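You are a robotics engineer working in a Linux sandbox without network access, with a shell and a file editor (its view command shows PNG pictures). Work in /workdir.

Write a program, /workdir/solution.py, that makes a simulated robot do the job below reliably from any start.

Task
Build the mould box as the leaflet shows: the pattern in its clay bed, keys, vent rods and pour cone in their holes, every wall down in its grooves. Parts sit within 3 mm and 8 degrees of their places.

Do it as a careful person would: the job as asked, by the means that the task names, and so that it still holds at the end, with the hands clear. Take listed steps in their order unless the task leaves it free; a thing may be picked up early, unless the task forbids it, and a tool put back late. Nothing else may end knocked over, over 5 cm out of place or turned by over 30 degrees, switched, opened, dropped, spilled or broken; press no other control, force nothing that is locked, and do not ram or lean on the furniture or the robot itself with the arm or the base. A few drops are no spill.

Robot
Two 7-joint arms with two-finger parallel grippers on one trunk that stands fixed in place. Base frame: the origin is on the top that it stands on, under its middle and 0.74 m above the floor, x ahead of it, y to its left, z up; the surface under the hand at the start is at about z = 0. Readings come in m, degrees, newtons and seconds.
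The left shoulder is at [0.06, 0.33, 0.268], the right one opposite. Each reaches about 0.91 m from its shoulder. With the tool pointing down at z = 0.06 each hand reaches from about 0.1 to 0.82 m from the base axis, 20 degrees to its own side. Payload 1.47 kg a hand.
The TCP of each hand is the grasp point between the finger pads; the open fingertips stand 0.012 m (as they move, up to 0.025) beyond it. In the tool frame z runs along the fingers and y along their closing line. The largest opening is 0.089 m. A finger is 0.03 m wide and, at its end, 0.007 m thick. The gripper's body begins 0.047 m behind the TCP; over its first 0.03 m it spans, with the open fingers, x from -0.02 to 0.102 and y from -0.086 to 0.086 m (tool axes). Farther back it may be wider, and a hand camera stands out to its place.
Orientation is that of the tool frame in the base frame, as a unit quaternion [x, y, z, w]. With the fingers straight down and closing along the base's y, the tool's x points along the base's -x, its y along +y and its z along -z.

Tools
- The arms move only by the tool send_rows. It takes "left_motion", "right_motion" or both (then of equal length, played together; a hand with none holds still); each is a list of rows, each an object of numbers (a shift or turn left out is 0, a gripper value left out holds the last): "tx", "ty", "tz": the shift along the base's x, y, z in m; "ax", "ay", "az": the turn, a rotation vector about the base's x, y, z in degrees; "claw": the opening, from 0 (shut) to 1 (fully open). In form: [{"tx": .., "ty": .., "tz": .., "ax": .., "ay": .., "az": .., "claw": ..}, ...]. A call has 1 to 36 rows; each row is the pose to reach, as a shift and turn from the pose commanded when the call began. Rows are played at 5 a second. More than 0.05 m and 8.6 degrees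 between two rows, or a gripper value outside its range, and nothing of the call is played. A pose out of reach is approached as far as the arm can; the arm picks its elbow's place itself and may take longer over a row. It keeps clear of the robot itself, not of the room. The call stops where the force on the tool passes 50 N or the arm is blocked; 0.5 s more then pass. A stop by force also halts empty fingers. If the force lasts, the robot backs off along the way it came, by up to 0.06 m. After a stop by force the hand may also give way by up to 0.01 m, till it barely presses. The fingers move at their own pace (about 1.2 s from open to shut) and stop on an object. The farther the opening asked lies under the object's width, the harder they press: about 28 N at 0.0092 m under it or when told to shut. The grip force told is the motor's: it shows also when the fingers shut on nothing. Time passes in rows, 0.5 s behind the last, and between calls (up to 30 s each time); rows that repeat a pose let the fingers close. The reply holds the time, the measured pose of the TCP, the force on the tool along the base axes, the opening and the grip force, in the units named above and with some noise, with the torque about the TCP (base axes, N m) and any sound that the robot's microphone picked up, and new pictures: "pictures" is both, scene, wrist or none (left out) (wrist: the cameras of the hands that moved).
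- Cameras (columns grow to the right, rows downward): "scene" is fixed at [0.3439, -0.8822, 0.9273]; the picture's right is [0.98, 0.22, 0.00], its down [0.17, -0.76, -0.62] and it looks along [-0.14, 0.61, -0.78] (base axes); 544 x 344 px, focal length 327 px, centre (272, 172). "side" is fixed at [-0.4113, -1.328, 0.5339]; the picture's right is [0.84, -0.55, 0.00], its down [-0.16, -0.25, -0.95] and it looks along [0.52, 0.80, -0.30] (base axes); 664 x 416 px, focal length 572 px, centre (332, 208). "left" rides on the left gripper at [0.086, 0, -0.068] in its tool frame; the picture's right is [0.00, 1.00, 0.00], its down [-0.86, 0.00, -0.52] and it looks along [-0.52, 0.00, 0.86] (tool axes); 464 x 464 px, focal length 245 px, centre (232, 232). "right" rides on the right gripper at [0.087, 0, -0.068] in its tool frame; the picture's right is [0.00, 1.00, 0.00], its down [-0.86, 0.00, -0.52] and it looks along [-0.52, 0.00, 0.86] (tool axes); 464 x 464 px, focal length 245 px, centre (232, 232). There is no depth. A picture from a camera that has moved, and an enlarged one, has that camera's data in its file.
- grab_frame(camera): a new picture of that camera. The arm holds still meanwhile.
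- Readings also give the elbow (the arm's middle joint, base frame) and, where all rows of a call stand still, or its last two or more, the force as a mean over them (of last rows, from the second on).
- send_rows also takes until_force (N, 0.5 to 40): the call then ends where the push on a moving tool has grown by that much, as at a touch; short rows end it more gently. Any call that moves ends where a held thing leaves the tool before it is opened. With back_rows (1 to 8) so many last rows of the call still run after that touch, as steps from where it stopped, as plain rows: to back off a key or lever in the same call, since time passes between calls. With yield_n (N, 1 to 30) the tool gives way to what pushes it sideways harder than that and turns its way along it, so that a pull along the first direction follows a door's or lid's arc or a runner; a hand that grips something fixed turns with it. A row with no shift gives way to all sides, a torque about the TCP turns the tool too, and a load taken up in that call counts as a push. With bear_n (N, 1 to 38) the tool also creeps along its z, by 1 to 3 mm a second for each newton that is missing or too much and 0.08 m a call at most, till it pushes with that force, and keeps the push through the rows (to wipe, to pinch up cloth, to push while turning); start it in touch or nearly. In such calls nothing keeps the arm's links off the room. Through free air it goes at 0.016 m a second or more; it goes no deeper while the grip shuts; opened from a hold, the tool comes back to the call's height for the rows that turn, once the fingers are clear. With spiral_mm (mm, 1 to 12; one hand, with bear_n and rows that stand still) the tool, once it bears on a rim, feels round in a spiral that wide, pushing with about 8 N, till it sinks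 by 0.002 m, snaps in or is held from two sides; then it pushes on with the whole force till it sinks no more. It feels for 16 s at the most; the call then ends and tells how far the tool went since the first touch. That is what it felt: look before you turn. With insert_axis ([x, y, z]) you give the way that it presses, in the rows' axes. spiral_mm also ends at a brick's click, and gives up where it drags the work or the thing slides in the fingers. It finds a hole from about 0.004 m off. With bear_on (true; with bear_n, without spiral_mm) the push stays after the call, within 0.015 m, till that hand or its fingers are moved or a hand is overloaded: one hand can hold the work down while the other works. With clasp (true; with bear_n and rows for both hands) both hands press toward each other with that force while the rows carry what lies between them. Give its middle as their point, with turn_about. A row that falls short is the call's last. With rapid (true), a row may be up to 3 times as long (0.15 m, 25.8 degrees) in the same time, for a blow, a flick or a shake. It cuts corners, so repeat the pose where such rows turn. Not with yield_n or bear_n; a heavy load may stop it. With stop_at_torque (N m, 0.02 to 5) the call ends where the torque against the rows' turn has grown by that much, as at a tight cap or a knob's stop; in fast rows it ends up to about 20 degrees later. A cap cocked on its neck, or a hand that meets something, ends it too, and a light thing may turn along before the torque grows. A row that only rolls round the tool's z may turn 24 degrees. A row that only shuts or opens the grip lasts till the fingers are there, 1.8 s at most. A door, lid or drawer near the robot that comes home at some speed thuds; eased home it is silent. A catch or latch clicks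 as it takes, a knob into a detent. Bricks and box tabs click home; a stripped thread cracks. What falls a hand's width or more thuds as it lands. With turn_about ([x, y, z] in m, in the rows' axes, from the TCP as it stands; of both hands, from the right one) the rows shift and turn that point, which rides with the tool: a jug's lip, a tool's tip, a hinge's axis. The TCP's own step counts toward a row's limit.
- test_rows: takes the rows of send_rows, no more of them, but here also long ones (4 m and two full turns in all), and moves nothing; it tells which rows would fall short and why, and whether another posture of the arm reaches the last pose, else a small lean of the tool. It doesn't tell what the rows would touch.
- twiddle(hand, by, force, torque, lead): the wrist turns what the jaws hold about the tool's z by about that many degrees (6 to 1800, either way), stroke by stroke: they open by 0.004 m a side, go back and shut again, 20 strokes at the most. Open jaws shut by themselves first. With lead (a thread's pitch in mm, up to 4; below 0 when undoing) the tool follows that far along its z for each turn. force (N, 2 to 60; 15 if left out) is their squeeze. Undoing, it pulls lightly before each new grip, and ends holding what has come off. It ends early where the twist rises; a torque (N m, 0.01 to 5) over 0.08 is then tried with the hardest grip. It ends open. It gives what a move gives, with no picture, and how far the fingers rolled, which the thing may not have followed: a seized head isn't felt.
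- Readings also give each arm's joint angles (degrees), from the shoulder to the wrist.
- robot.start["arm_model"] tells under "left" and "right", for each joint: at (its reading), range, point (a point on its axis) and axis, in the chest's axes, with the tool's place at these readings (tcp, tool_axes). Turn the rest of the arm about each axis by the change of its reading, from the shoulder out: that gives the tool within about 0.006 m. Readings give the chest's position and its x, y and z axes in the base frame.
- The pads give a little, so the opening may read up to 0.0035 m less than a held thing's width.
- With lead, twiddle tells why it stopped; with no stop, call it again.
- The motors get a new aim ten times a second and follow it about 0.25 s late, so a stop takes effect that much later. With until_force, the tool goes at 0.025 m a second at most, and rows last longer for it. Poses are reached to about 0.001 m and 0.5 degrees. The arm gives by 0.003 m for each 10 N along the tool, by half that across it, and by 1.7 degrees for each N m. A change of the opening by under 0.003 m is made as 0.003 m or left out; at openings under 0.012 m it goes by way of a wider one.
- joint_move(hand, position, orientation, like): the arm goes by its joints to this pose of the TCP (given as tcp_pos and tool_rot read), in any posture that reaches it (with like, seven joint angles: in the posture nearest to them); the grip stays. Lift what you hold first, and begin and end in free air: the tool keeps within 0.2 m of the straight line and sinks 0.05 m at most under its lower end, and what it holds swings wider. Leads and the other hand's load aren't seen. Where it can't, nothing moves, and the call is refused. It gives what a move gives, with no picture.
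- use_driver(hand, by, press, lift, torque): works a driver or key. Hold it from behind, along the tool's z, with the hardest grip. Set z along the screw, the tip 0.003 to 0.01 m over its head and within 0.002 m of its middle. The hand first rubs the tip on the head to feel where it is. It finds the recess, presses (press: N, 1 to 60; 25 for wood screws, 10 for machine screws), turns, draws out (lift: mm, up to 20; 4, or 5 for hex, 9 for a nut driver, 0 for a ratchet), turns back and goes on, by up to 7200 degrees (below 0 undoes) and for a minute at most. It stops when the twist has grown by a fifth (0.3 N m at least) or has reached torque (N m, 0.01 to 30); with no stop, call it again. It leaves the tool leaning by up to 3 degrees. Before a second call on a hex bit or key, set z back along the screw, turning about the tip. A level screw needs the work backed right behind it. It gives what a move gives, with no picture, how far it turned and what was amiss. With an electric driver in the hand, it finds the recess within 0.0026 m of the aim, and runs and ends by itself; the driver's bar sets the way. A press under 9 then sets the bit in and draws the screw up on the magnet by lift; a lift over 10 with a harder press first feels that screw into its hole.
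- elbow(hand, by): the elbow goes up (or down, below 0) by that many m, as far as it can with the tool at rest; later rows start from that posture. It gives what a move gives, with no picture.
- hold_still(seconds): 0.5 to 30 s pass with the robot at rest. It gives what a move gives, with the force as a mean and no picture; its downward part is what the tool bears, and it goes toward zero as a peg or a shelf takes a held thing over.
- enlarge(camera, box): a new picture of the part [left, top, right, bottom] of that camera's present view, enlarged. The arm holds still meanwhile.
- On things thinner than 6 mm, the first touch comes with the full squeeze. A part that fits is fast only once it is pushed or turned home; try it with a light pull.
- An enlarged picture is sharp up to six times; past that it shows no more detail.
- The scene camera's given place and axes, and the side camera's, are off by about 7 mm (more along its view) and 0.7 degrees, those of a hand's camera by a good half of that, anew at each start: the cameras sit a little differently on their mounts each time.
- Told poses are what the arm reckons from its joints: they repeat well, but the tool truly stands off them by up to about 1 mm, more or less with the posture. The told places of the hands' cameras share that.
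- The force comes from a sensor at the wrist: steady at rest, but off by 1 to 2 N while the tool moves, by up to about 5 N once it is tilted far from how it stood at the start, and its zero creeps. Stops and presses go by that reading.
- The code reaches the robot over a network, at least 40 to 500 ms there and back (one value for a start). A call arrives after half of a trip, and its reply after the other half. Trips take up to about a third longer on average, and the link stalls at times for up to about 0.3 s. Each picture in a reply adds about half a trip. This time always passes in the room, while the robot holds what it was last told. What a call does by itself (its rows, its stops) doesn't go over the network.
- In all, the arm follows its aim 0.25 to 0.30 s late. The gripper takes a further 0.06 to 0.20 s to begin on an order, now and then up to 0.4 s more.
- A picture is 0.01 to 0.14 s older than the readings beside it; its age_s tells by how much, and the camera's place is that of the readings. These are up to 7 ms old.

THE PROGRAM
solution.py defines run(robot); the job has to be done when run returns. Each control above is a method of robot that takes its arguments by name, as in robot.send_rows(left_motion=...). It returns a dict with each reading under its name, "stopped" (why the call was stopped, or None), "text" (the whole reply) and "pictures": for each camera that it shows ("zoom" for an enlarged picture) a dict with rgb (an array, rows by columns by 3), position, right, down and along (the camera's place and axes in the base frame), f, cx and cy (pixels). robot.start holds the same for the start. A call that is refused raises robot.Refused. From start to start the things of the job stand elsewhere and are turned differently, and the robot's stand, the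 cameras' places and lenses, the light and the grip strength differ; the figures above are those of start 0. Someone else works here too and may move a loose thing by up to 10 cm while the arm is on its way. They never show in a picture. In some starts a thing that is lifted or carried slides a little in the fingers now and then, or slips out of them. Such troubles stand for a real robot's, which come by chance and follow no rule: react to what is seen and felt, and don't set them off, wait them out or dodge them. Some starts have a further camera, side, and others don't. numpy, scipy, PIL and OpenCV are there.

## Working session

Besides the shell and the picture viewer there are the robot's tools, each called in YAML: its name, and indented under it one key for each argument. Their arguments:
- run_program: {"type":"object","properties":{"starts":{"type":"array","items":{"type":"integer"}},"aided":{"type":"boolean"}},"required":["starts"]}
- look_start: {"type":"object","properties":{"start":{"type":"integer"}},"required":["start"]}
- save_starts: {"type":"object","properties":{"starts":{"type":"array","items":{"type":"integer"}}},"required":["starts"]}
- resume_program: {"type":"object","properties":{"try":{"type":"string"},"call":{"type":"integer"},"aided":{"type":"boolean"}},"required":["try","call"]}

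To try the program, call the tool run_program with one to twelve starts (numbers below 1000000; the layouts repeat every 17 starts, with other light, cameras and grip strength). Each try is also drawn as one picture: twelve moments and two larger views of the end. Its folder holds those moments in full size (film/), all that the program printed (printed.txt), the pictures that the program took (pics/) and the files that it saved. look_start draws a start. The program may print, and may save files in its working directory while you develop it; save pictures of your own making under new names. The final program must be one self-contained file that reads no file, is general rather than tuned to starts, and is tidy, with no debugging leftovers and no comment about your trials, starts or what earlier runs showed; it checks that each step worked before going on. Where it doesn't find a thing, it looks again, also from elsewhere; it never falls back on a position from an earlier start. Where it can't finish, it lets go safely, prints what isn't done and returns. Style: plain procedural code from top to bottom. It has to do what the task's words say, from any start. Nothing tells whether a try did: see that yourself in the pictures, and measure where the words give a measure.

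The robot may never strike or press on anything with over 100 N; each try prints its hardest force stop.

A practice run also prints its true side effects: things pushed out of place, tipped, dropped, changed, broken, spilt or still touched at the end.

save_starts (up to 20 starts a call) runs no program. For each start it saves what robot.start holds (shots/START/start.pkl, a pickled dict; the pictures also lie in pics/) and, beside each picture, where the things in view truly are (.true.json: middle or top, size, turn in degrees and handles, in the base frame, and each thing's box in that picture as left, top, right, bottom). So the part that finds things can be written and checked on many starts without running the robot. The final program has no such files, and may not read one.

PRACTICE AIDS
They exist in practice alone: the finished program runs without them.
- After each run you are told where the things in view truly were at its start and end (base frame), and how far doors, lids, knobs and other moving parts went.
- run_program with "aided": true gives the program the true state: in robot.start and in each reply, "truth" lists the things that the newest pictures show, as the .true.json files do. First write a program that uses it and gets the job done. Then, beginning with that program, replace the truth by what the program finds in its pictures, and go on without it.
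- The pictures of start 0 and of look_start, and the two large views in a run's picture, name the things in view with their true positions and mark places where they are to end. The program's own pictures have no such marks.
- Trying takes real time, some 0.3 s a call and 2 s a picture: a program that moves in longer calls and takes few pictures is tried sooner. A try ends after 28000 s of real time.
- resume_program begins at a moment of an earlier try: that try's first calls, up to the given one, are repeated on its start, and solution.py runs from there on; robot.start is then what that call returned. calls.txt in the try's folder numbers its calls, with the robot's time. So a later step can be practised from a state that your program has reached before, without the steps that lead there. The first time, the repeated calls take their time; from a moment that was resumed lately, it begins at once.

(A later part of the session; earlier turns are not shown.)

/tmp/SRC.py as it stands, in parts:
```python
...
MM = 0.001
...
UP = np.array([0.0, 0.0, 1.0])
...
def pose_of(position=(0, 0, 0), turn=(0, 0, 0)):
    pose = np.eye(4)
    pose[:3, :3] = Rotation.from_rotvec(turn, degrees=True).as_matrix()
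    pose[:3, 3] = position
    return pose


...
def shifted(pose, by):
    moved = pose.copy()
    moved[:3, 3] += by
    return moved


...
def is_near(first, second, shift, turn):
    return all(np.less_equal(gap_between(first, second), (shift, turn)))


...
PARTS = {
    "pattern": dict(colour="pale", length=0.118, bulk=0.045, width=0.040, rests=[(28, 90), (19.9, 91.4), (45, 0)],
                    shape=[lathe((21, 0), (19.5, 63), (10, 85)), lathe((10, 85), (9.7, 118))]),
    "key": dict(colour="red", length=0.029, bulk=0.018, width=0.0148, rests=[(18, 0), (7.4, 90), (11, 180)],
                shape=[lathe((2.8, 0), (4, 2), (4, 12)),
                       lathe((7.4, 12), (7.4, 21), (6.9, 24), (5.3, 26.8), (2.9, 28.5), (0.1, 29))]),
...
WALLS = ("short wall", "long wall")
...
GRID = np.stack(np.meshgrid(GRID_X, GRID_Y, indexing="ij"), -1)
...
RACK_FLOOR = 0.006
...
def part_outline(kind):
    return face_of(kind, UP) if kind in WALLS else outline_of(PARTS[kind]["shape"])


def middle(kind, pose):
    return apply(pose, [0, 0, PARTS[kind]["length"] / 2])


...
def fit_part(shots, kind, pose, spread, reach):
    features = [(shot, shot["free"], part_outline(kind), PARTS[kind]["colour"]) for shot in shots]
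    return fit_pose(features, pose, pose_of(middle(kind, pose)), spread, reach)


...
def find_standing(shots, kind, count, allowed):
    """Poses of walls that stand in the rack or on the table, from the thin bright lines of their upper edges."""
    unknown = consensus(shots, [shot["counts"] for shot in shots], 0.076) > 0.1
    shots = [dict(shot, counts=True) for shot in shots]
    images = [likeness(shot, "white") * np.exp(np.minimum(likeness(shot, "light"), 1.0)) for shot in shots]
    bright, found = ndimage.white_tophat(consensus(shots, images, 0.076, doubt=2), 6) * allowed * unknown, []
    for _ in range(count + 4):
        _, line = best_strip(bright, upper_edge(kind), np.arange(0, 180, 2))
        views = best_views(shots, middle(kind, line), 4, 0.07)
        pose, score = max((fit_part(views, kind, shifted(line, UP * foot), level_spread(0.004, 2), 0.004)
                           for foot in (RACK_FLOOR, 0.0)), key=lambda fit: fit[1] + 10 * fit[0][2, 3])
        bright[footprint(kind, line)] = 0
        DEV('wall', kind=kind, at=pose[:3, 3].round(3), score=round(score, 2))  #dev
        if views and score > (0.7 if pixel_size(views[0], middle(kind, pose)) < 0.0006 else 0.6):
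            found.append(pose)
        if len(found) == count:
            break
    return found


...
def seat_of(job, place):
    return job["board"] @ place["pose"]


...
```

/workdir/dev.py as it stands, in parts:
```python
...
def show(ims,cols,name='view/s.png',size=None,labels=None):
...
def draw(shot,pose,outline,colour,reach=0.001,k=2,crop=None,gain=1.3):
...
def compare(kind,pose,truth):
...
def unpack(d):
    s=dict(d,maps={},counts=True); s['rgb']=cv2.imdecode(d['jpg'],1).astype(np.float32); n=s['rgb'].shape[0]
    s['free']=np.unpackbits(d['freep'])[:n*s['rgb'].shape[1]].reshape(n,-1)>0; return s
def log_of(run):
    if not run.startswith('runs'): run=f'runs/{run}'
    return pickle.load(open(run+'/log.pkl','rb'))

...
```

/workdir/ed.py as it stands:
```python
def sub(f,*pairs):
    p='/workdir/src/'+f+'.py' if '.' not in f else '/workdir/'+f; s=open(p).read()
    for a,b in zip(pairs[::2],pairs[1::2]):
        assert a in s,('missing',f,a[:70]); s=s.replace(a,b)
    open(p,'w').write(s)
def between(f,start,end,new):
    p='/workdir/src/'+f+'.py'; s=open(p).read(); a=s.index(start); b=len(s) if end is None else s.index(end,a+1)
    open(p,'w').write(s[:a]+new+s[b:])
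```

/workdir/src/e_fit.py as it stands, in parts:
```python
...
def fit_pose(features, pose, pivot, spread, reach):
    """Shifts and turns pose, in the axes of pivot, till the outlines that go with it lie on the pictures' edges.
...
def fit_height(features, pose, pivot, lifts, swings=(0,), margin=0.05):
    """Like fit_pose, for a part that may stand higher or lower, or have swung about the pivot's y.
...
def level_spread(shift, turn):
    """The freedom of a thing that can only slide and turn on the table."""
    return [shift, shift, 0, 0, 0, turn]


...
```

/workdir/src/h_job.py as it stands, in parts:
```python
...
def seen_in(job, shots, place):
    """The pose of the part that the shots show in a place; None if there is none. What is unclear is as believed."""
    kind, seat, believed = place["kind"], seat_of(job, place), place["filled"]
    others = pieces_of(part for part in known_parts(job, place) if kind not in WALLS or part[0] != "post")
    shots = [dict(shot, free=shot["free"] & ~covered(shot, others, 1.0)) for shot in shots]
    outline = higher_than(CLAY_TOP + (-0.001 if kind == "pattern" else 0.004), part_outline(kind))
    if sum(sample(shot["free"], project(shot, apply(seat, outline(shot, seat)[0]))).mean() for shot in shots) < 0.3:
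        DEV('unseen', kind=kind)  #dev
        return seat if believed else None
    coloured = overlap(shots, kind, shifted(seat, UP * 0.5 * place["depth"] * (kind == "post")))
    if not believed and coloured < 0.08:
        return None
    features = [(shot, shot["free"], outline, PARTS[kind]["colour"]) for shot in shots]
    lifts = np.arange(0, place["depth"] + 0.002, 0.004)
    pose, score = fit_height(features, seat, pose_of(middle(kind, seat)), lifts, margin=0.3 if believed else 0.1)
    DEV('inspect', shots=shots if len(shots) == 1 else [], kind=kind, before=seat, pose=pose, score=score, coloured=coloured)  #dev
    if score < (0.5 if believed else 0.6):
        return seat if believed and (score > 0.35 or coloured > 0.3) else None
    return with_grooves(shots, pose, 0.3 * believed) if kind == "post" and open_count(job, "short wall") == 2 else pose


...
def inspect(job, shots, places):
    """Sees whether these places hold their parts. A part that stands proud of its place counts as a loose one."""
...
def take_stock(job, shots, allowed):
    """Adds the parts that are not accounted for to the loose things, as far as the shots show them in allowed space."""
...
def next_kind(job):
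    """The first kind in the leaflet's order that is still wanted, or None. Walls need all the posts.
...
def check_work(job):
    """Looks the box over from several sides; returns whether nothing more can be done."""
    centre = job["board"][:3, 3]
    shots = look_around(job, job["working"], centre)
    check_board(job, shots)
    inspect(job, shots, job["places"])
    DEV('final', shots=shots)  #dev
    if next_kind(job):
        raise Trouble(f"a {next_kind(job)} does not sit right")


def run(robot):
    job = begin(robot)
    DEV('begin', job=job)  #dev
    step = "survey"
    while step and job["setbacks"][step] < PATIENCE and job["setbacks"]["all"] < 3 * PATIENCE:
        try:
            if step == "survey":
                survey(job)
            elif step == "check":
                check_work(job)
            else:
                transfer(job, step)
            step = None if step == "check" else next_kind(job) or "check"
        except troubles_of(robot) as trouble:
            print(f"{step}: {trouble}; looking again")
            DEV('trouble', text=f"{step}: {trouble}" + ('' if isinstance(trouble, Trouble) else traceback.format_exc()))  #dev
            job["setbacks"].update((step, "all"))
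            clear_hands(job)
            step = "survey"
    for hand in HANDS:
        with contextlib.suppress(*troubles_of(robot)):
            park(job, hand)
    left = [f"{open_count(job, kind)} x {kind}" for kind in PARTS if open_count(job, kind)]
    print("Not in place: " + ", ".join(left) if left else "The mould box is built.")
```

run_program:
  starts: [212,140,141]
  aided: true

```text
start 212: the program ran to its end; ended at 1999 s after 1363 calls; force stops 0; side effects: none; picture: runs/031_start212/film.png
truly, at the start (base frame, m): moulding board middle [0.343, 0.071, 0.026], turned -79.0 degrees; small bottle pattern middle [0.497, -0.205, 0.028], turned -179.0 degrees; mould key middle [0.237, -0.21, 0.015], turned 81.0 degrees; mould key middle [0.109, -0.189, 0.015], turned -104.0 degrees; mould key middle [0.214, -0.099, 0.015], turned 173.0 degrees; mould key middle [0.198, -0.192, 0.015], turned -127.0 degrees; vent rod middle [0.362, -0.154, 0.036], turned -92.0 degrees; vent rod middle [0.361, -0.199, 0.036], turned -92.0 degrees; pour cone middle [0.239, -0.413, 0.029], turned 57.0 degrees; corner post middle [0.389, 0.47, 0.044], turned 153.0 degrees; corner post middle [0.508, 0.083, 0.044], turned -98.0 degrees; corner post middle [0.659, 0.333, 0.044], turned 17.0 degrees; corner post middle [0.487, 0.264, 0.044], turned -89.0 degrees; short box wall middle [0.186, 0.312, 0.042], turned -67.0 degrees; short box wall middle [0.221, 0.327, 0.042], turned -67.0 degrees; long box wall middle [0.255, 0.342, 0.042], turned -67.0 degrees
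truly, at the end (base frame, m): moulding board middle [0.343, 0.071, 0.026], turned -79.0 degrees; small bottle pattern middle [0.343, 0.073, 0.051], turned 11.0 degrees; mould key middle [0.297, 0.103, 0.055], turned -180.0 degrees; mould key middle [0.375, 0.118, 0.055], turned -18.0 degrees; mould key middle [0.386, 0.039, 0.055], turned 124.0 degrees; mould key middle [0.315, 0.025, 0.055], turned -116.0 degrees; vent rod middle [0.346, 0.149, 0.068], turned -52.0 degrees; vent rod middle [0.311, 0.141, 0.068], turned 9.0 degrees; pour cone middle [0.357, -0.001, 0.069], turned 158.0 degrees; corner post middle [0.423, -0.016, 0.054], turned 101.0 degrees; corner post middle [0.301, -0.039, 0.054], turned 11.0 degrees; corner post middle [0.385, 0.181, 0.054], turned -170.0 degrees; corner post middle [0.263, 0.158, 0.054], turned -79.0 degrees; short box wall middle [0.362, -0.028, 0.06], turned 11.0 degrees; short box wall middle [0.325, 0.169, 0.06], turned 11.0 degrees; long box wall middle [0.403, 0.083, 0.06], turned -79.0 degrees
key: the fingers missed the key; looking again
short wall: the short wall is not where it was; looking again
check: a key does not sit right; looking again
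check: a key does not sit right; looking again
check: a key does not sit right; looking again
check: a key does not sit right; looking again
check: a key does not sit right; looking again
ABORTED (dev)
calls 1363 t 1999 cpu 282 {'trouble': 7, 'study key': 1, 'down': 1, 'spiral post': 2, 'study short wall': 1, 'study long wall': 1, 'doubt': 1, 'proud': 8}

start 140: the program ran to its end; ended at 1275 s after 805 calls; force stops 0; side effects: none; picture: runs/031_start140/film.png
truly, at the start (base frame, m): moulding board middle [0.343, -0.118, 0.026], turned -105.0 degrees; small bottle pattern middle [0.479, -0.357, 0.028], turned 163.0 degrees; mould key middle [0.416, -0.462, 0.015], turned 35.0 degrees; mould key middle [0.5, -0.136, 0.015], turned 154.0 degrees; mould key middle [0.383, -0.421, 0.015], turned -37.0 degrees; mould key middle [0.184, -0.224, 0.015], turned 149.0 degrees; vent rod middle [0.346, -0.31, 0.036], turned -90.0 degrees; vent rod middle [0.346, -0.355, 0.036], turned -90.0 degrees; pour cone middle [0.27, -0.523, 0.029], turned -159.0 degrees; corner post middle [0.609, 0.276, 0.044], turned 16.0 degrees; corner post middle [0.424, 0.311, 0.044], turned -91.0 degrees; corner post middle [0.317, 0.094, 0.044], turned -174.0 degrees; corner post middle [0.488, 0.292, 0.044], turned -176.0 degrees; short box wall middle [0.276, 0.228, 0.042], turned -92.0 degrees; short box wall middle [0.314, 0.227, 0.042], turned -92.0 degrees; long box wall middle [0.352, 0.225, 0.042], turned -92.0 degrees
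truly, at the end (base frame, m): moulding board middle [0.343, -0.118, 0.026], turned -105.0 degrees; small bottle pattern middle [0.343, -0.117, 0.051], turned -16.0 degrees; mould key middle [0.315, -0.069, 0.055], turned 36.0 degrees; mould key middle [0.368, -0.165, 0.055], turned -155.0 degrees; mould key middle [0.392, -0.089, 0.055], turned -51.0 degrees; mould key middle [0.298, -0.147, 0.055], turned 120.0 degrees; vent rod middle [0.345, -0.041, 0.068], turned -75.0 degrees; vent rod middle [0.38, -0.05, 0.068], turned -135.0 degrees; pour cone middle [0.324, -0.189, 0.069], turned -83.0 degrees; corner post middle [0.377, -0.23, 0.054], turned 74.0 degrees; corner post middle [0.257, -0.199, 0.054], turned -15.0 degrees; corner post middle [0.429, -0.037, 0.054], turned 165.0 degrees; corner post middle [0.309, -0.005, 0.054], turned -105.0 degrees; short box wall middle [0.317, -0.214, 0.06], turned -15.0 degrees; short box wall middle [0.37, -0.022, 0.06], turned -15.0 degrees; long box wall middle [0.403, -0.134, 0.06], turned -105.0 degrees
key: the right arm fell short; looking again
The mould box is built.
calls 805 t 1275 cpu 156 {'study key': 4, 'down': 2, 'trouble': 1, 'nudge': 1}

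start 141: the program ran to its end; ended at 1470 s after 892 calls; force stops 0; side effects: none; picture: runs/031_start141/film.png
truly, at the start (base frame, m): moulding board middle [0.334, 0.12, 0.026], turned 75.0 degrees; small bottle pattern middle [0.314, -0.17, 0.028], turned -156.0 degrees; mould key middle [0.488, -0.009, 0.015], turned -4.0 degrees; mould key middle [0.118, 0.032, 0.015], turned -136.0 degrees; mould key middle [0.385, -0.07, 0.015], turned -122.0 degrees; mould key middle [0.463, -0.071, 0.015], turned 50.0 degrees; vent rod middle [0.212, -0.123, 0.036], turned -126.0 degrees; vent rod middle [0.185, -0.159, 0.036], turned -126.0 degrees; pour cone middle [0.186, -0.314, 0.029], turned 88.0 degrees; corner post middle [0.589, 0.357, 0.044], turned -37.0 degrees; corner post middle [0.4, 0.395, 0.044], turned 21.0 degrees; corner post middle [0.471, 0.446, 0.044], turned 170.0 degrees; corner post middle [0.413, 0.328, 0.044], turned -95.0 degrees; short box wall middle [0.229, 0.381, 0.042], turned -73.0 degrees; short box wall middle [0.265, 0.392, 0.042], turned -73.0 degrees; long box wall middle [0.302, 0.403, 0.042], turned -73.0 degrees
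truly, at the end (base frame, m): moulding board middle [0.334, 0.12, 0.026], turned 75.0 degrees; small bottle pattern middle [0.333, 0.119, 0.051], turned 164.0 degrees; mould key middle [0.31, 0.168, 0.055], turned 41.0 degrees; mould key middle [0.285, 0.092, 0.055], turned -76.0 degrees; mould key middle [0.379, 0.149, 0.055], turned -92.0 degrees; mould key middle [0.363, 0.071, 0.055], turned 80.0 degrees; vent rod middle [0.331, 0.043, 0.068], turned -175.0 degrees; vent rod middle [0.297, 0.052, 0.068], turned -52.0 degrees; pour cone middle [0.353, 0.192, 0.069], turned 73.0 degrees; corner post middle [0.248, 0.039, 0.054], turned -16.0 degrees; corner post middle [0.368, 0.007, 0.054], turned 166.0 degrees; corner post middle [0.42, 0.201, 0.054], turned 165.0 degrees; corner post middle [0.3, 0.232, 0.054], turned -104.0 degrees; short box wall middle [0.361, 0.217, 0.06], turned 165.0 degrees; short box wall middle [0.309, 0.023, 0.06], turned 165.0 degrees; long box wall middle [0.274, 0.135, 0.06], turned 75.0 degrees
post: the left arm was stopped in row 1 (left hand): the held thing left the tool; the commanded pose is now the measured one; looking again
post: the left arm was stopped in row 3 (left hand): the held thing left the tool; the commanded pose is now the measured one; looking again
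The mould box is built.
calls 892 t 1469 cpu 157 {'trouble': 2, 'study post': 3, 'down': 2, 'spiral post': 1}
```

```bash
cd /workdir && grep -n "calibrated\|trouble\|proud\|doubt\|study\|survey" runs/031_start212/dev.txt | cut -c1-260
```

```text
2:[87 t102] calibrated {'hand': 'right', 'score': 0.9961, 'views': 3, 'mount': [-4.7, -0.2, -4.8, -0.1, 0.1, -0.1]}
3:[106 t133] calibrated {'hand': 'left', 'score': 0.9965, 'views': 3, 'mount': [1.0, -0.6, -4.4, -0.2, -0.2, -0.1]}
26:[106 t133] survey 16 filled 0 cpu 45
56:[191 t306] trouble {'text': 'key: the fingers missed the key'}
80:[297 t431] survey 13 filled 3 cpu 94
85:[319 t486] study key ['key [0.221, -0.299, 0.007] axis [0.22, 0.98, 0.0] true-est [-0.3, -0.0, 0.6] tilt 90']
200:[602 t938] study short wall []
201:[602 t938] trouble {'text': 'short wall: the short wall is not where it was'}
213:[707 t1081] survey 4 filled 12 cpu 140
234:[779 t1220] study long wall ['long wall [0.255, 0.341, 0.042] axis [0.0, 0.0, 1.0] true-est [-0.2, 1.1, 0.0] tilt 0']
268:[869 t1347] doubt {'filled': True}
275:[883 t1360] proud {'kind': 'key'}
278:[883 t1360] proud {'kind': 'long wall'}
280:[883 t1360] trouble {'text': 'check: a key does not sit right'}
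284:[989 t1491] survey 0 filled 16 cpu 201
291:[1003 t1521] proud {'kind': 'key'}
294:[1003 t1521] proud {'kind': 'long wall'}
296:[1003 t1521] trouble {'text': 'check: a key does not sit right'}
300:[1109 t1647] survey 0 filled 16 cpu 225
307:[1123 t1675] proud {'kind': 'key'}
310:[1123 t1675] proud {'kind': 'long wall'}
312:[1123 t1675] trouble {'text': 'check: a key does not sit right'}
316:[1229 t1807] survey 0 filled 16 cpu 247
323:[1243 t1834] proud {'kind': 'key'}
326:[1243 t1834] trouble {'text': 'check: a key does not sit right'}
330:[1349 t1967] survey 0 filled 16 cpu 276
337:[1363 t1999] proud {'kind': 'key'}
341:[1363 t1999] trouble {'text': 'check: a key does not sit right'}
```

```bash
cd /workdir && sed -n '3,26p;190,300p' runs/031_start212/dev.txt | cut -c1-200
```

```text
[106 t133] calibrated {'hand': 'left', 'score': 0.9965, 'views': 3, 'mount': [1.0, -0.6, -4.4, -0.2, -0.2, -0.1]}
[106 t133] stations {}
[106 t133] board [-0.1, 0.3, 0.0] [0.0, 0.0, -0.2] q 0.98
[106 t133] notches {'values': [2.01, 0.1, 0.08, 1.32]}
[106 t133] notches {'values': [2.01, 0.1, 0.08, 1.32]}
[106 t133] notches {'values': [2.01, 0.1, 0.08, 1.32]}
[106 t133] notches {'values': [2.01, 0.1, 0.08, 1.32]}
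[106 t133] notches {'values': [1.29, 0.09, 0.06, 1.3]}
[106 t133] notches {'values': [1.29, 0.09, 0.06, 1.3]}
[106 t133] notches {'values': [1.29, 0.09, 0.06, 1.3]}
[106 t133] notches {'values': [1.29, 0.09, 0.06, 1.3]}
[106 t133] notches {'values': [0.07, 0.63, 0.65, 0.05]}
[106 t133] notches {'values': [0.07, 0.63, 0.65, 0.05]}
[106 t133] notches {'values': [0.07, 0.63, 0.65, 0.05]}
[106 t133] notches {'values': [0.07, 0.63, 0.65, 0.05]}
[106 t133] notches {'values': [0.55, 0.8, 0.16, 0.07]}
[106 t133] notches {'values': [0.55, 0.8, 0.16, 0.07]}
[106 t133] notches {'values': [0.55, 0.8, 0.16, 0.07]}
[106 t133] notches {'values': [0.55, 0.8, 0.16, 0.07]}
[106 t133] wall {'kind': 'long wall', 'at': [0.256, 0.341, 0.006], 'score': 0.98}
[106 t133] wall {'kind': 'long wall', 'at': [0.29, 0.356, 0.006], 'score': 0.98}
[106 t133] wall {'kind': 'short wall', 'at': [0.221, 0.326, 0.006], 'score': 1.0}
[106 t133] wall {'kind': 'short wall', 'at': [0.186, 0.311, 0.006], 'score': 0.74}
[106 t133] survey 16 filled 0 cpu 45
[587 t923] test {'hand': 'left', 'end': [0.2376, -13.0495, 0.2, -98.5943, 0.0], 'rows': 31, 'why': '(row 26: joint 2, 7 at its end (1 is at the shoulder); short by 0.002 '}
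[588 t923] test {'hand': 'left', 'end': [0.2663, 6.469, 0.2, -118.1129, 0.0], 'rows': 31, 'why': '(row 26: joint 2, 7 at its end (1 is at the shoulder); short by 0.001 '}
[589 t923] test {'hand': 'left', 'end': [0.2376, -13.0495, 0.28, -98.5943, 0.0], 'rows': 30, 'why': "(row 26: the arm would meet the robot's body; short by 0.0 m and 21.0 "}
[590 t923] test {'hand': 'left', 'end': [0.2663, 6.469, 0.28, -118.1129, 0.0], 'rows': 30, 'why': "(row 26: the arm would meet the robot's body; short by 0.0 m and 10.0 "}
[602 t938] wall {'kind': 'short wall', 'at': [0.228, 0.307, 0.006], 'score': 0.64}
[602 t938] wall {'kind': 'short wall', 'at': [0.128, 0.286, 0.006], 'score': 0.23}
[602 t938] wall {'kind': 'short wall', 'at': [0.155, 0.369, 0.006], 'score': 0.21}
[602 t938] wall {'kind': 'short wall', 'at': [0.159, 0.385, 0.006], 'score': 0.14}
[602 t938] wall {'kind': 'short wall', 'at': [0.134, 0.314, 0.006], 'score': 0.14}
[602 t938] fallen {'kind': 'short wall', 'tried': 27, 'score': 0.51, 'all': [0.48, 0.49, 0.49, 0.51, 0.51]}
[602 t938] study short wall []
[602 t938] trouble {'text': 'short wall: the short wall is not where it was'}
[673 t1034] locate {'scores': [0.87, 0.87, 0.01, 0.01]}
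[707 t1081] stations {}
[707 t1081] board [-0.0, 0.0, 0.0] [0.0, 0.0, 0.1] q 0.76
[707 t1081] notches {'values': [2.0, 1.63, 0.05, 0.05]}
[707 t1081] notches {'values': [1.66, 1.66, 0.04, 0.06]}
[707 t1081] notches {'values': [1.67, 1.79, 0.06, 0.03]}
[707 t1081] notches {'values': [2.35, 2.45, 0.04, 0.04]}
[707 t1081] wall {'kind': 'long wall', 'at': [0.254, 0.342, 0.0], 'score': 0.94}
[707 t1081] wall {'kind': 'long wall', 'at': [0.292, 0.356, 0.006], 'score': 0.99}
[707 t1081] wall {'kind': 'short wall', 'at': [0.221, 0.325, 0.006], 'score': 0.98}
[707 t1081] wall {'kind': 'short wall', 'at': [0.187, 0.31, 0.006], 'score': 0.89}
[707 t1081] survey 4 filled 12 cpu 140
   odd long wall [0.254, 0.342, 0.036] axis [0.0, 0.0, 1.0] true-est [0.9, 0.4, 6.0] tilt 0
[709 t1081] plan short wall left cost 4.7 [0.16, -3.25, 0.08, -63.43, -20.0] -> [0.31, -30.84, 0.1, 41.89, -20.0]  w 6+12 cpu 140
[714 t1107] check [-1.4, 0.1, 0.0] [0.0, 0.0, 0.2] q 1.00 true-est [1.2, 2.1, 0.0] tilt 0
[717 t1112] reached {'met': False, 'height': 0.0004}
[718 t1114] gripped 0.0059 20.6 [0.2, -0.0, -0.0] [0.1, 0.2, -0.1]
[724 t1121] held [-0.1, -0.1, -0.2] [0.1, -0.2, -0.3] q 0.86 true-est [-1.4, 1.4, 0.6] tilt 0
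[724 t1121] board [0.5, -0.4, 0.0] [0.0, 0.0, 0.0] q 0.76
[727 t1135] level {'met': True, 'height': -0.0008, 'force': [-1.4, -0.1, -0.1]}
[731 t1146] put short wall short 0.7 [0.2, -0.4, 0.7] [0.3, 0.1, 0.0] [-0.8, 0.0, 0.9] 
[734 t1149] inspect short wall [-0.0, 0.0, 0.4] [-0.0, -0.1, 0.1] q 0.99 true-est [-1.5, 0.4, -0.4] tilt 0
[736 t1149] plan short wall left cost 7.2 [0.15, -19.08, 0.08, -47.35, -20.0] -> [0.48, -46.59, 0.1, 57.69, -20.0]  w 6+12 cpu 148
[741 t1160] check [-2.1, 0.1, 0.0] [0.0, 0.0, -0.1] q 1.00 true-est [0.5, 2.1, 0.0] tilt 0
[744 t1165] reached {'met': False, 'height': 0.0001}
[745 t1166] gripped 0.0059 21.3 [-0.2, 0.4, 0.0] [0.1, -0.4, 0.2]
[751 t1173] held [0.3, 0.1, -0.4] [0.0, 0.0, -0.3] q 0.93 true-est [-1.1, 0.9, 0.3] tilt 0
[751 t1173] board [-0.5, -0.2, 0.0] [0.0, 0.0, -0.1] q 0.74
[754 t1187] level {'met': True, 'height': -0.0009, 'force': [-0.8, 0.1, 0.9]}
[758 t1198] put short wall short 0.3 [1.0, -0.2, 0.3] [-0.2, 0.1, 0.2] [-0.6, 0.3, 1.1] 
[761 t1201] inspect short wall [0.3, -0.4, 0.5] [0.2, -0.1, 0.1] q 1.00 true-est [-1.6, 0.5, -0.5] tilt 0
[779 t1220] wall {'kind': 'long wall', 'at': [0.255, 0.341, 0.006], 'score': 0.85}
[779 t1220] study long wall ['long wall [0.255, 0.341, 0.042] axis [0.0, 0.0, 1.0] true-est [-0.2, 1.1, 0.0] tilt 0']
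[780 t1220] test {'hand': 'left', 'end': [0.2058, -3.6322, 0.0697, -63.1629, 0.0], 'rows': 30, 'why': "(row 24: the arm would meet the robot's body; short by 0.001 m and 80."}
[781 t1220] test {'hand': 'left', 'end': [0.197, 1.9999, 0.0689, -68.795, -20.0], 'rows': 31, 'why': "(row 24: the arm would meet the robot's body; short by 0.001 m and 95."}
[783 t1220] test {'hand': 'left', 'end': [0.4056, -33.2516, 0.0877, -45.7688, 0.0], 'rows': 33, 'why': '(row 25: joint 2, 7 at its end (1 is at the shoulder); short by 0.004 '}
[784 t1220] test {'hand': 'left', 'end': [0.3284, -48.5237, 0.0877, -30.4967, 0.0], 'rows': 33, 'why': "(row 25: the arm would meet the robot's body; short by 0.004 m and 108"}
[787 t1220] test {'hand': 'left', 'end': [0.421, -35.3647, 0.0869, -43.6557, 20.0], 'rows': 33, 'why': '(row 25: joint 7 at its end (1 is at the shoulder); short by 0.004 m a'}
[788 t1220] test {'hand': 'left', 'end': [0.3472, -50.3383, 0.0869, -28.6821, 20.0], 'rows': 33, 'why': "(row 25: the arm would meet the robot's body; short by 0.005 m and 101"}
[791 t1220] test {'hand': 'left', 'end': [0.4435, -38.0711, 0.0877, -40.9493, 0.0], 'rows': 33, 'why': '(row 25: joint 7 at its end (1 is at the shoulder); short by 0.005 m a'}
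[792 t1220] test {'hand': 'left', 'end': [0.3741, -52.5685, 0.0877, -26.4519, 0.0], 'rows': 33, 'why': "(row 25: the arm would meet the robot's body; short by 0.006 m and 114"}
[793 t1220] plan long wall left cost 5.2 [0.21, -3.63, 0.08, 116.84, -0.0] -> [0.44, -38.07, 0.1, 139.05, -0.0]  w 6+12 cpu 158
[798 t1233] check [0.5, 0.3, 0.0] [0.0, 0.0, 0.1] q 0.99 true-est [-0.6, 0.9, 0.0] tilt 0
[801 t1238] reached {'met': False, 'height': 0.0002}
[802 t1240] gripped 0.0059 21.4 [0.3, 0.5, 0.2] [-0.0, 0.0, -0.1]
[808 t1247] held [0.1, -0.1, 0.5] [0.0, -0.3, -0.3] q 0.83 true-est [-1.1, 0.7, -0.3] tilt 0
[808 t1247] board [-0.5, 0.8, 0.0] [0.0, 0.0, -0.0] q 0.80
[811 t1261] level {'met': True, 'height': -0.0005, 'force': [-1.0, -0.2, 1.3]}
[815 t1272] put long wall short 0.2 [0.8, -0.2, 0.2] [0.1, 0.0, -0.2] [0.1, 0.4, 0.5] 
[818 t1274] inspect long wall [0.0, 0.0, 0.2] [0.0, 0.0, 0.0] q 0.84 true-est [-0.7, 0.1, -0.2] tilt 0
[820 t1274] test {'hand': 'left', 'end': [0.3501, -50.6547, 0.0877, -28.3682, 0.0], 'rows': 32, 'why': "(row 25: the arm would meet the robot's body; short by 0.002 m and 108"}
[824 t1274] test {'hand': 'left', 'end': [0.3539, -50.9881, 0.0869, -28.0348, -20.0], 'rows': 32, 'why': "(row 25: the arm would meet the robot's body; short by 0.002 m and 114"}
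[826 t1274] test {'hand': 'left', 'end': [0.3463, -50.314, 0.0869, -28.7089, 20.0], 'rows': 32, 'why': "(row 25: the arm would meet the robot's body; short by 0.001 m and 95."}
[830 t1274] plan long wall left cost 4.5 [0.24, 0.52, 0.08, -67.11, -0.0] -> [0.33, -48.49, 0.1, 149.47, 0.0]  w 6+12 cpu 166
[835 t1289] check [-2.6, -0.7, 0.0] [0.0, 0.0, -0.2] q 1.00 true-est [113.7, -272.4, 18.0] tilt 0
[838 t1293] reached {'met': False, 'height': -0.0003}
[839 t1295] gripped 0.0059 21.7 [-0.2, 0.3, -0.2] [-0.0, 0.0, -0.1]
[845 t1304] held [0.1, 0.0, -0.5] [0.2, -0.1, -0.3] q 0.80 true-est [121.6, 24.0, -108.8] tilt 0
[845 t1304] board [0.1, -0.2, 0.0] [0.0, 0.0, 0.3] q 0.99
[848 t1319] level {'met': True, 'height': -0.0007, 'force': [-0.5, -0.4, 0.7]}
[852 t1329] put long wall short 0.2 [0.3, 0.2, 0.2] [-0.1, 0.2, 0.0] [-0.8, 0.4, 4.0] 
[855 t1332] inspect long wall [-0.1, -0.0, 3.7] [0.0, -0.1, -0.1] q 0.86 true-est [121.1, 24.2, -3.7] tilt 0
[856 t1332] test {'hand': 'left', 'end': [0.3368, -58.7019, 0.2, -101.9803, -0.0], 'rows': 36, 'why': "(row 25: the arm would meet the robot's body; short by 0.001 m and 108"}
[857 t1332] test {'hand': 'left', 'end': [0.3662, -44.7908, 0.2, -115.8914, -0.0], 'rows': 36, 'why': "(row 25: the arm would meet the robot's body; short by 0.0 m and 99.0 "}
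[858 t1332] test {'hand': 'left', 'end': [0.3368, -58.7019, 0.28, -101.9803, -0.0], 'rows': 35, 'why': "(row 25: the arm would meet the robot's body; short by 0.001 m and 108"}
[859 t1332] test {'hand': 'left', 'end': [0.3662, -44.7908, 0.28, -115.8914, -0.0], 'rows': 35, 'why': "(row 25: the arm would meet the robot's body; short by 0.001 m and 96."}
[869 t1347] doubt {'filled': True}
[870 t1347] test {'hand': 'left', 'end': [0.3696, -49.7869, 0.2, -102.6958, -0.0], 'rows': 29, 'why': "(row 24: the arm would meet the robot's body; short by 0.0 m and 63.0 "}
[871 t1347] test {'hand': 'left', 'end': [0.3991, -37.0787, 0.2, -115.404, -0.0], 'rows': 29, 'why': "(row 24: the arm would meet the robot's body; short by 0.0 m and 56.0 "}
[872 t1347] test {'hand': 'left', 'end': [0.3696, -49.7869, 0.28, -102.6958, -0.0], 'rows': 28, 'why': "(row 24: the arm would meet the robot's body; short by 0.001 m and 61."}
[873 t1347] test {'hand': 'left', 'end': [0.3991, -37.0787, 0.28, -115.404, -0.0], 'rows': 28, 'why': "(row 24: the arm would meet the robot's body; short by 0.001 m and 54."}
[883 t1360] board [0.4, -0.7, 0.0] [0.0, 0.0, -0.4] q 0.81
[883 t1360] inspect key [-0.2, 0.0, 9.1] [-0.0, -0.0, -0.0] q 0.68 true-est [-0.4, 0.9, -8.6] tilt 0
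[883 t1360] proud {'kind': 'key'}
[883 t1360] inspect key [-0.0, -0.0, 0.0] [0.0, 0.0, 0.0] q 0.00 true-est [0.5, 1.1, 0.5] tilt 0
[883 t1360] inspect long wall [0.4, 0.0, 16.2] [0.0, 0.3, 0.1] q 0.94 true-est [-1.7, 1.1, -16.2] tilt 0
[883 t1360] proud {'kind': 'long wall'}
[883 t1360] final {}
[883 t1360] trouble {'text': 'check: a key does not sit right'}
[955 t1446] locate {'scores': [0.7, 0.01, 0.05, 0.01]}
[989 t1491] stations {}
[989 t1491] board [0.2, 0.0, 0.0] [0.0, 0.0, 0.1] q 0.70
[989 t1491] survey 0 filled 16 cpu 201
[990 t1491] test {'hand': 'left', 'end': [0.3698, -49.805, 0.2, -102.6996, -0.0], 'rows': 30, 'why': "(row 24: the arm would meet the robot's body; short by 0.001 m and 68."}
[991 t1491] test {'hand': 'left', 'end': [0.3993, -37.1033, 0.2, -115.4014, -0.0], 'rows': 30, 'why': "(row 24: the arm would meet the robot's body; short by 0.0 m and 62.0 "}
[992 t1491] test {'hand': 'left', 'end': [0.3698, -49.805, 0.28, -102.6996, -0.0], 'rows': 29, 'why': "(row 24: the arm would meet the robot's body; short by 0.001 m and 66."}
[993 t1491] test {'hand': 'left', 'end': [0.3993, -37.1033, 0.28, -115.4014, -0.0], 'rows': 29, 'why': "(row 24: the arm would meet the robot's body; short by 0.0 m and 61.0 "}
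[1003 t1521] board [0.3, -0.4, 0.0] [0.0, 0.0, 0.0] q 0.83
[1003 t1521] inspect key [0.2, 0.1, 8.9] [-0.0, 0.0, -0.0] q 0.55 true-est [-0.7, 0.7, -8.4] tilt 0
[1003 t1521] proud {'kind': 'key'}
[1003 t1521] inspect key [0.0, 0.0, 0.0] [0.0, 0.0, 0.0] q 0.00 true-est [0.6, 1.0, 0.5] tilt 0
[1003 t1521] inspect long wall [0.6, 0.0, 21.1] [0.0, 0.4, 0.2] q 0.89 true-est [-2.0, 0.9, -21.1] tilt 0
[1003 t1521] proud {'kind': 'long wall'}
[1003 t1521] final {}
[1003 t1521] trouble {'text': 'check: a key does not sit right'}
[1075 t1601] locate {'scores': [0.7, 0.01, 0.65, 0.03]}
[1109 t1647] stations {}
[1109 t1647] board [-0.1, 1.2, 0.0] [0.0, 0.0, -0.2] q 0.70
[1109 t1647] survey 0 filled 16 cpu 225
```

```bash
cd /workdir && sed -n '180,190p' runs/031_start212/dev.txt | cut -c1-200; cat > t46.py <<'E'
from dev import *
L=log_of('031_start212'); ims=[]; lab=[]
for l in L:
    if l['tag']=='check' and 570<l['n']<600:
        s=unpack(l['shots'][0]); k=l['kind']
        for P in (l['before'],l['pose']): ims.append(draw(s,P,part_outline(k)(s,P),'white',k=1,gain=1)); lab.append('check')
    if l['tag']=='study' and l['n']==602:
        for x in l['shots']:
            s=unpack(x); k=l['kind']; P=l['before']; ims.append(draw(s,P,part_outline(k)(s,P),'white',k=1,gain=1)); lab.append('study')
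    if l['tag']=='final' and l['n']==883:
        for x in l['shots']:
            s=unpack(x); k='long wall'; P=l['state']['board']@l['state']['places'][14]['pose']; ims.append(draw(s,P,part_outline(k)(s,P),'white',k=1,gain=1)); lab.append('final')
    if l['tag']=='inspect' and l['n']==855:
        s=unpack(l['shots'][0]); k=l['kind']; P=l['before']; ims.append(draw(s,P,part_outline(k)(s,P),'white',k=1,gain=1)); lab.append('inspect')
show(ims,3,size=464,labels=lab)
E
python3 t46.py
```

```text
[572 t895] reached {'thin': False, 'met': False, 'height': 0.0004}
[573 t897] gripped 0.026 22.2 [-0.1, 0.0, 0.3] [0.0, -0.0, -0.1]
[576 t900] swing refused {'hand': 'left', 'place': [0.3676, -27.013, 0.22, 128.1026, 45.0251]}
[580 t912] held [0.3, -0.2, -0.5] [0.0, -0.0, -0.0] q 0.65 true-est [0.1, 0.7, -0.3] tilt 0
[580 t912] board [0.6, -0.7, 0.0] [0.0, 0.0, 0.1] q 0.79
[582 t916] put post short 13.6 [0.0, -0.6, 13.6] [0.0, 0.2, 0.1] [-0.7, -0.5, 0.1] 
   !! 583 stopped in row 10 (left hand): it sank and bears again, or is held from two sides; the commanded pose is now the measured one [] [0.389, 0.1603, 0.0891]
[583 t920] spiral post short -0.5 [1.6, -1.0, -0.5] [1.6, 0.2, 0.4] [-0.7, 0.0, 0.0] t: 920.2
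[586 t923] inspect post [0.3, 0.5, 1.4] [-0.2, 0.2, -0.0] q 0.89 true-est [0.0, 0.5, -1.8] tilt 0
[586 t923] notches {'values': [1.33, 2.1, 0.07, 0.08]}
[587 t923] test {'hand': 'left', 'end': [0.2376, -13.0495, 0.2, -98.5943, 0.0], 'rows': 31, 'why': '(row 26: joint 2, 7 at its end (1 is at the shoulder); short by 0.002 '}
```

View /workdir/view/s.png

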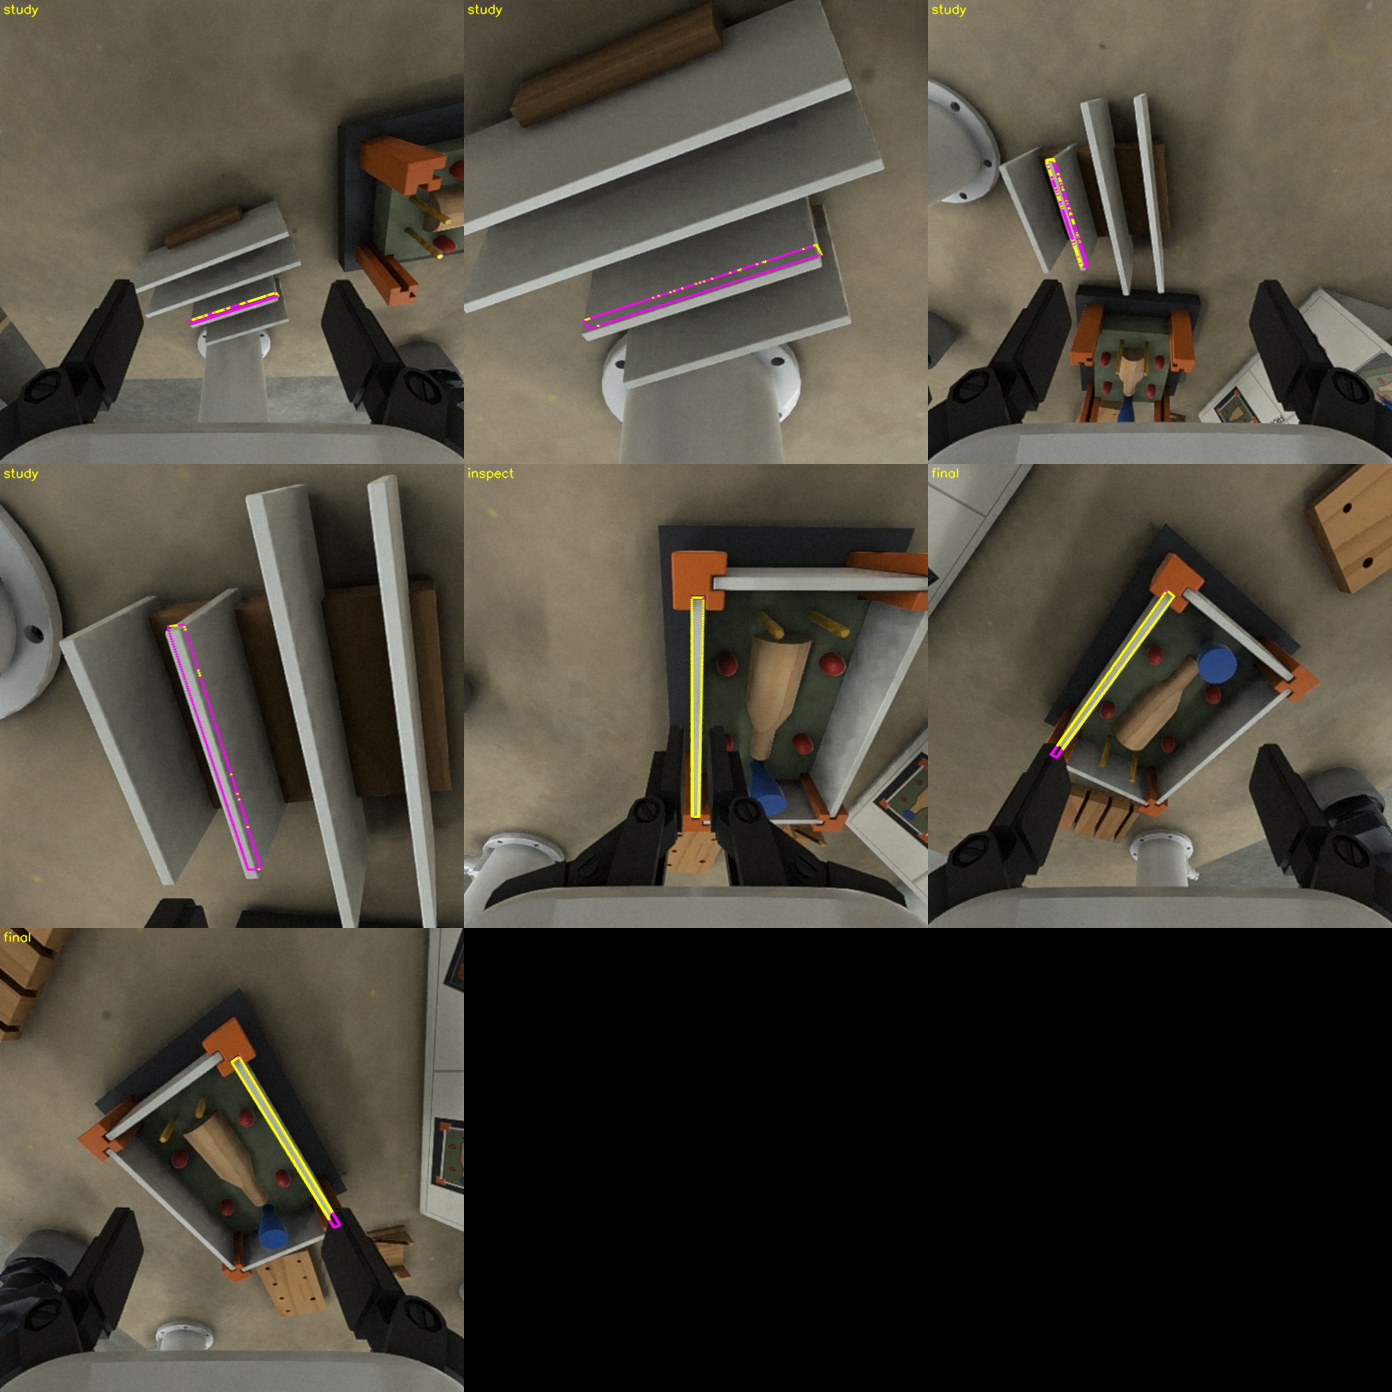

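```bash
cd /workdir && cat > t47.py <<'E'
import dev
from dev import *
from multiprocessing import Pool
import os
orig=dev.fit_height
def one(run):
    try: L=log_of(run)
    except Exception: return ''
    out=[]; n=[0]
    for l in L:
        if l['tag'] not in('final','inspect','stations') or not l.get('shots') or 'state' not in l: continue
        job=dict(l['state']); places=[p for p in job['places'] if p['filled']]
        if l['tag']=='final': places=job['places']
        if l['tag']=='inspect': places=[p for p in places if is_near(seat_of(job,p),l['before'],.002,2)]
        if not places: continue
        for p in places: p['filled']=True
        shots=[unpack(x) for x in l['shots'] if x['tool'][2,3]<.33]
        for p in places:
            def fh(features,pose,pivot,lifts,**k):
                P,q=orig(features,pose,pivot,lifts,**k); n[0]+=1
                if abs((P-pose)[2,3])>.0028:
                    P0,q0=fit_pose(features,pose,pivot,[0.0005,0.0003,0.0003,0.2,0.2,0.2],0.002)
                    out.append(f"{run[5:]} {l['n']} {l['tag']} {len(shots)} {p['kind']} lift {(P-pose)[2,3]/MM:.1f} q {q:.2f} seat {(P0-pose)[2,3]/MM:.1f} q {q0:.2f} true {compare(p['kind'],pose,l['truth'] or [])}\n")
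                return P,q
            dev.fit_height=fh
            try: seen_in(job,shots,p)
            except Exception as e: out.append(f'{run} {e!r}\n')
    return ''.join(out)
if __name__=='__main__':
    runs=sorted(glob.glob('runs/03[01]_*')+glob.glob('runs/02[467]_*'),reverse=True)
    with Pool(2) as p:
        for r in p.imap(one,runs): print(r,end='',flush=True)
E
time OMP_NUM_THREADS=1 python3 t47.py
```

```text
031_start212 855 inspect 1 long wall lift 3.7 q 0.86 seat 0.0 q 0.84 true ([-120.9, -24.2, 0.0], 0.0, 0.3)
030_start212 993 inspect 1 long wall lift 3.8 q 0.75 seat 0.0 q 0.73 true ([-0.4, 0.4, -0.0], 0.0, 0.5)
027_start132 553 inspect 1 long wall lift 3.2 q 0.85 seat 0.1 q 0.87 true ([0.0, -0.8, 0.0], 0.0, 0.2)
027_start132 610 final 3 key lift 3.2 q 0.91 seat 0.2 q 0.97 true ([-0.4, 1.0, -0.5], 0.0, 0.0)
027_start122 723 final 3 cone lift 2.8 q 0.84 seat 0.0 q 0.82 true ([-0.3, -0.4, 0.0], 0.0, 0.0)
027_start121 810 inspect 1 long wall lift 10.4 q 0.84 seat 0.0 q 0.84 true ([1.9, 0.1, 0.0], 0.0, -0.6)
027_start121 839 final 2 cone lift 13.0 q 0.46 seat 0.1 q 0.86 true ([-0.3, -0.5, 0.0], 0.0, 0.0)
027_start119 523 inspect 1 short wall lift 38.3 q 0.41 seat 0.0 q 0.99 true ([1.0, -0.7, 0.0], 0.0, 0.3)
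026_start116 643 final 3 cone lift 7.0 q 0.49 seat 0.0 q 0.38 true ([0.5, -0.7, 0.0], 0.0, 0.0)
026_start115 587 stations 6 rod lift -3.5 q 0.89 seat -0.0 q 0.91 true ([-1.7, 1.4, 0.0], 0.0, 0.0)
026_start115 685 final 3 key lift 3.0 q 0.88 seat 0.2 q 0.90 true ([-1.7, 0.6, -0.5], 0.0, 0.0)
026_start108 507 inspect 1 long wall lift 5.7 q 0.61 seat 0.0 q 0.65 true ([0.3, 0.8, -0.0], 0.0, -0.2)
024_start98 393 stations 6 rod lift 13.2 q 0.32 seat -0.0 q 0.33 true ([-3.5, -2.7, 0.0], 8.0, 0.0)
024_start95 653 stations 6 rod lift 3.2 q 0.83 seat -0.1 q 0.77 true ([0.1, -0.8, 0.0], 0.0, 0.0)
024_start90 712 final 2 cone lift 3.2 q 0.87 seat 0.0 q 0.88 true ([0.5, 0.5, 0.0], 0.0, 0.0)
024_start87 670 final 3 cone lift 12.3 q 0.44 seat -0.0 q 0.90 true ([-0.4, -0.3, 0.0], 0.0, 0.0)
024_start86 877 final 3 key lift -3.2 q 0.85 seat 0.1 q 0.59 true ([-2.1, 0.4, -0.5], 0.0, 0.0)
real	6m31.565s
user	12m35.949s
sys	0m5.462s
```

```bash
cd /workdir && cat > p23.py <<'E'
from ed import *
sub('h_job','''    lifts = np.arange(0, place["depth"] + 0.002, 0.004)
    pose, score = fit_height(features, seat, pose_of(middle(kind, seat)), lifts, margin=0.3 if believed else 0.1)
''','''    lifts, pivot = np.arange(0, place["depth"] + 0.002, 0.004), pose_of(middle(kind, seat))
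    lifted = fit_height(features, seat, pivot, lifts, margin=0.3 if believed else 0.1)
    seated = fit_pose(features, seat, pivot, [0.0005, 0.0003, 0.0003, 0.2, 0.2, 0.2], 0.002)
    pose, score = lifted if lifted[1] > seated[1] + 0.05 * believed else seated
''','''            step = None if step == "check" else next_kind(job) or "check"
''','''            step = next_kind(job) or ("check" if step in PARTS else None)
''','''    """Looks the box over from several sides; returns whether nothing more can be done."""''','''    """Looks the box over from several sides, and sees that each part still sits right."""''')
sub('f_find','''        pose, score = max((fit_part(views, kind, shifted(line, UP * foot), level_spread(0.004, 2), 0.004)
                           for foot in (RACK_FLOOR, 0.0)), key=lambda fit: fit[1] + 10 * fit[0][2, 3])
''','''        fits = [fit_part(views, kind, line @ pose_of((slide, 0, foot)), level_spread(0.004, 2), 0.004)
                for slide in (0, -0.008, 0.008, -0.018, 0.018) for foot in (RACK_FLOOR, 0.0)]
        pose, score = max(fits, key=lambda fit: fit[1] + 20 * fit[0][2, 3])
''')
E
python3 p23.py && cat > t48.py <<'E'
import dev
from dev import *
def D(tag,**k):
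    if tag in('wall','proud'): print('   ',tag,{a:b for a,b in k.items()})
dev.DEV=D
L=log_of('031_start212')
for l in L:
    if l['tag']=='final':
        job=dict(l['state'],things=[])
        for p in job['places']: p['filled']=True
        inspect(job,[unpack(x) for x in l['shots']],job['places']); print(l['n'],sum(p['filled'] for p in job['places']))
for i,l in enumerate(L):
    if l['tag']=='survey': H=l['fixtures']
    if l['tag']=='study' and l['n']==602:
        job=dict(l['state']); point=middle(l['kind'],l['before'])
        print([(t['kind'],t['pose'][:3,3].round(3)) for t in job['things']])
        take_stock(job,[unpack(x) for x in l['shots']],(np.linalg.norm(GRID-point[:2],axis=2)<.18)&(H<.03))
    if l['tag']=='stations' and l['n'] in(297,707):
        job=dict(l['state'],things=[]); H=next(x for x in L[i:] if x['tag']=='survey')['fixtures']
        for p in job['places']: p['filled']=p['kind'] not in WALLS
        t=time.time(); print(l['n']); take_stock(job,[unpack(x) for x in l['shots']],H<.03); print(time.time()-t)
E
OMP_NUM_THREADS=1 python3 t48.py
```

```text
    proud {'kind': 'key'}
883 15
    proud {'kind': 'key'}
1003 15
1123 16
1243 16
    proud {'kind': 'key'}
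1363 15
297Traceback (most recent call last):
  File "/workdir/t48.py", line 21, in <module>
    t=time.time(); print(l['n']); take_stock(job,[unpack(x) for x in l['shots']],H<.03); print(time.time()-t)
                                  ~~~~~~~~~~^^^^^^^^^^^^^^^^^^^^^^^^^^^^^^^^^^^^^^^^^^^
  File "/tmp/SRC.py", line 1593, in take_stock
    for pose in find(fresh, kind, missing, allowed & ~np.any(taken, axis=0)):
                ~~~~^^^^^^^^^^^^^^^^^^^^^^^^^^^^^^^^^^^^^^^^^^^^^^^^^^^^^^^^
  File "/tmp/SRC.py", line 996, in find_standing
    bright, found = ndimage.white_tophat(consensus(shots, images, 0.076, doubt=2), 6) * allowed * unknown, []
                    ~~~~~~~~~~~~~~~~~~~~~~~~~~~~~~~~~~~~~~~~~~~~~~~~~~~~~~~~~~~~~~~~~~^~~~~~~~~
ValueError: operands could not be broadcast together with shapes (310,500) (33820,3) 
```

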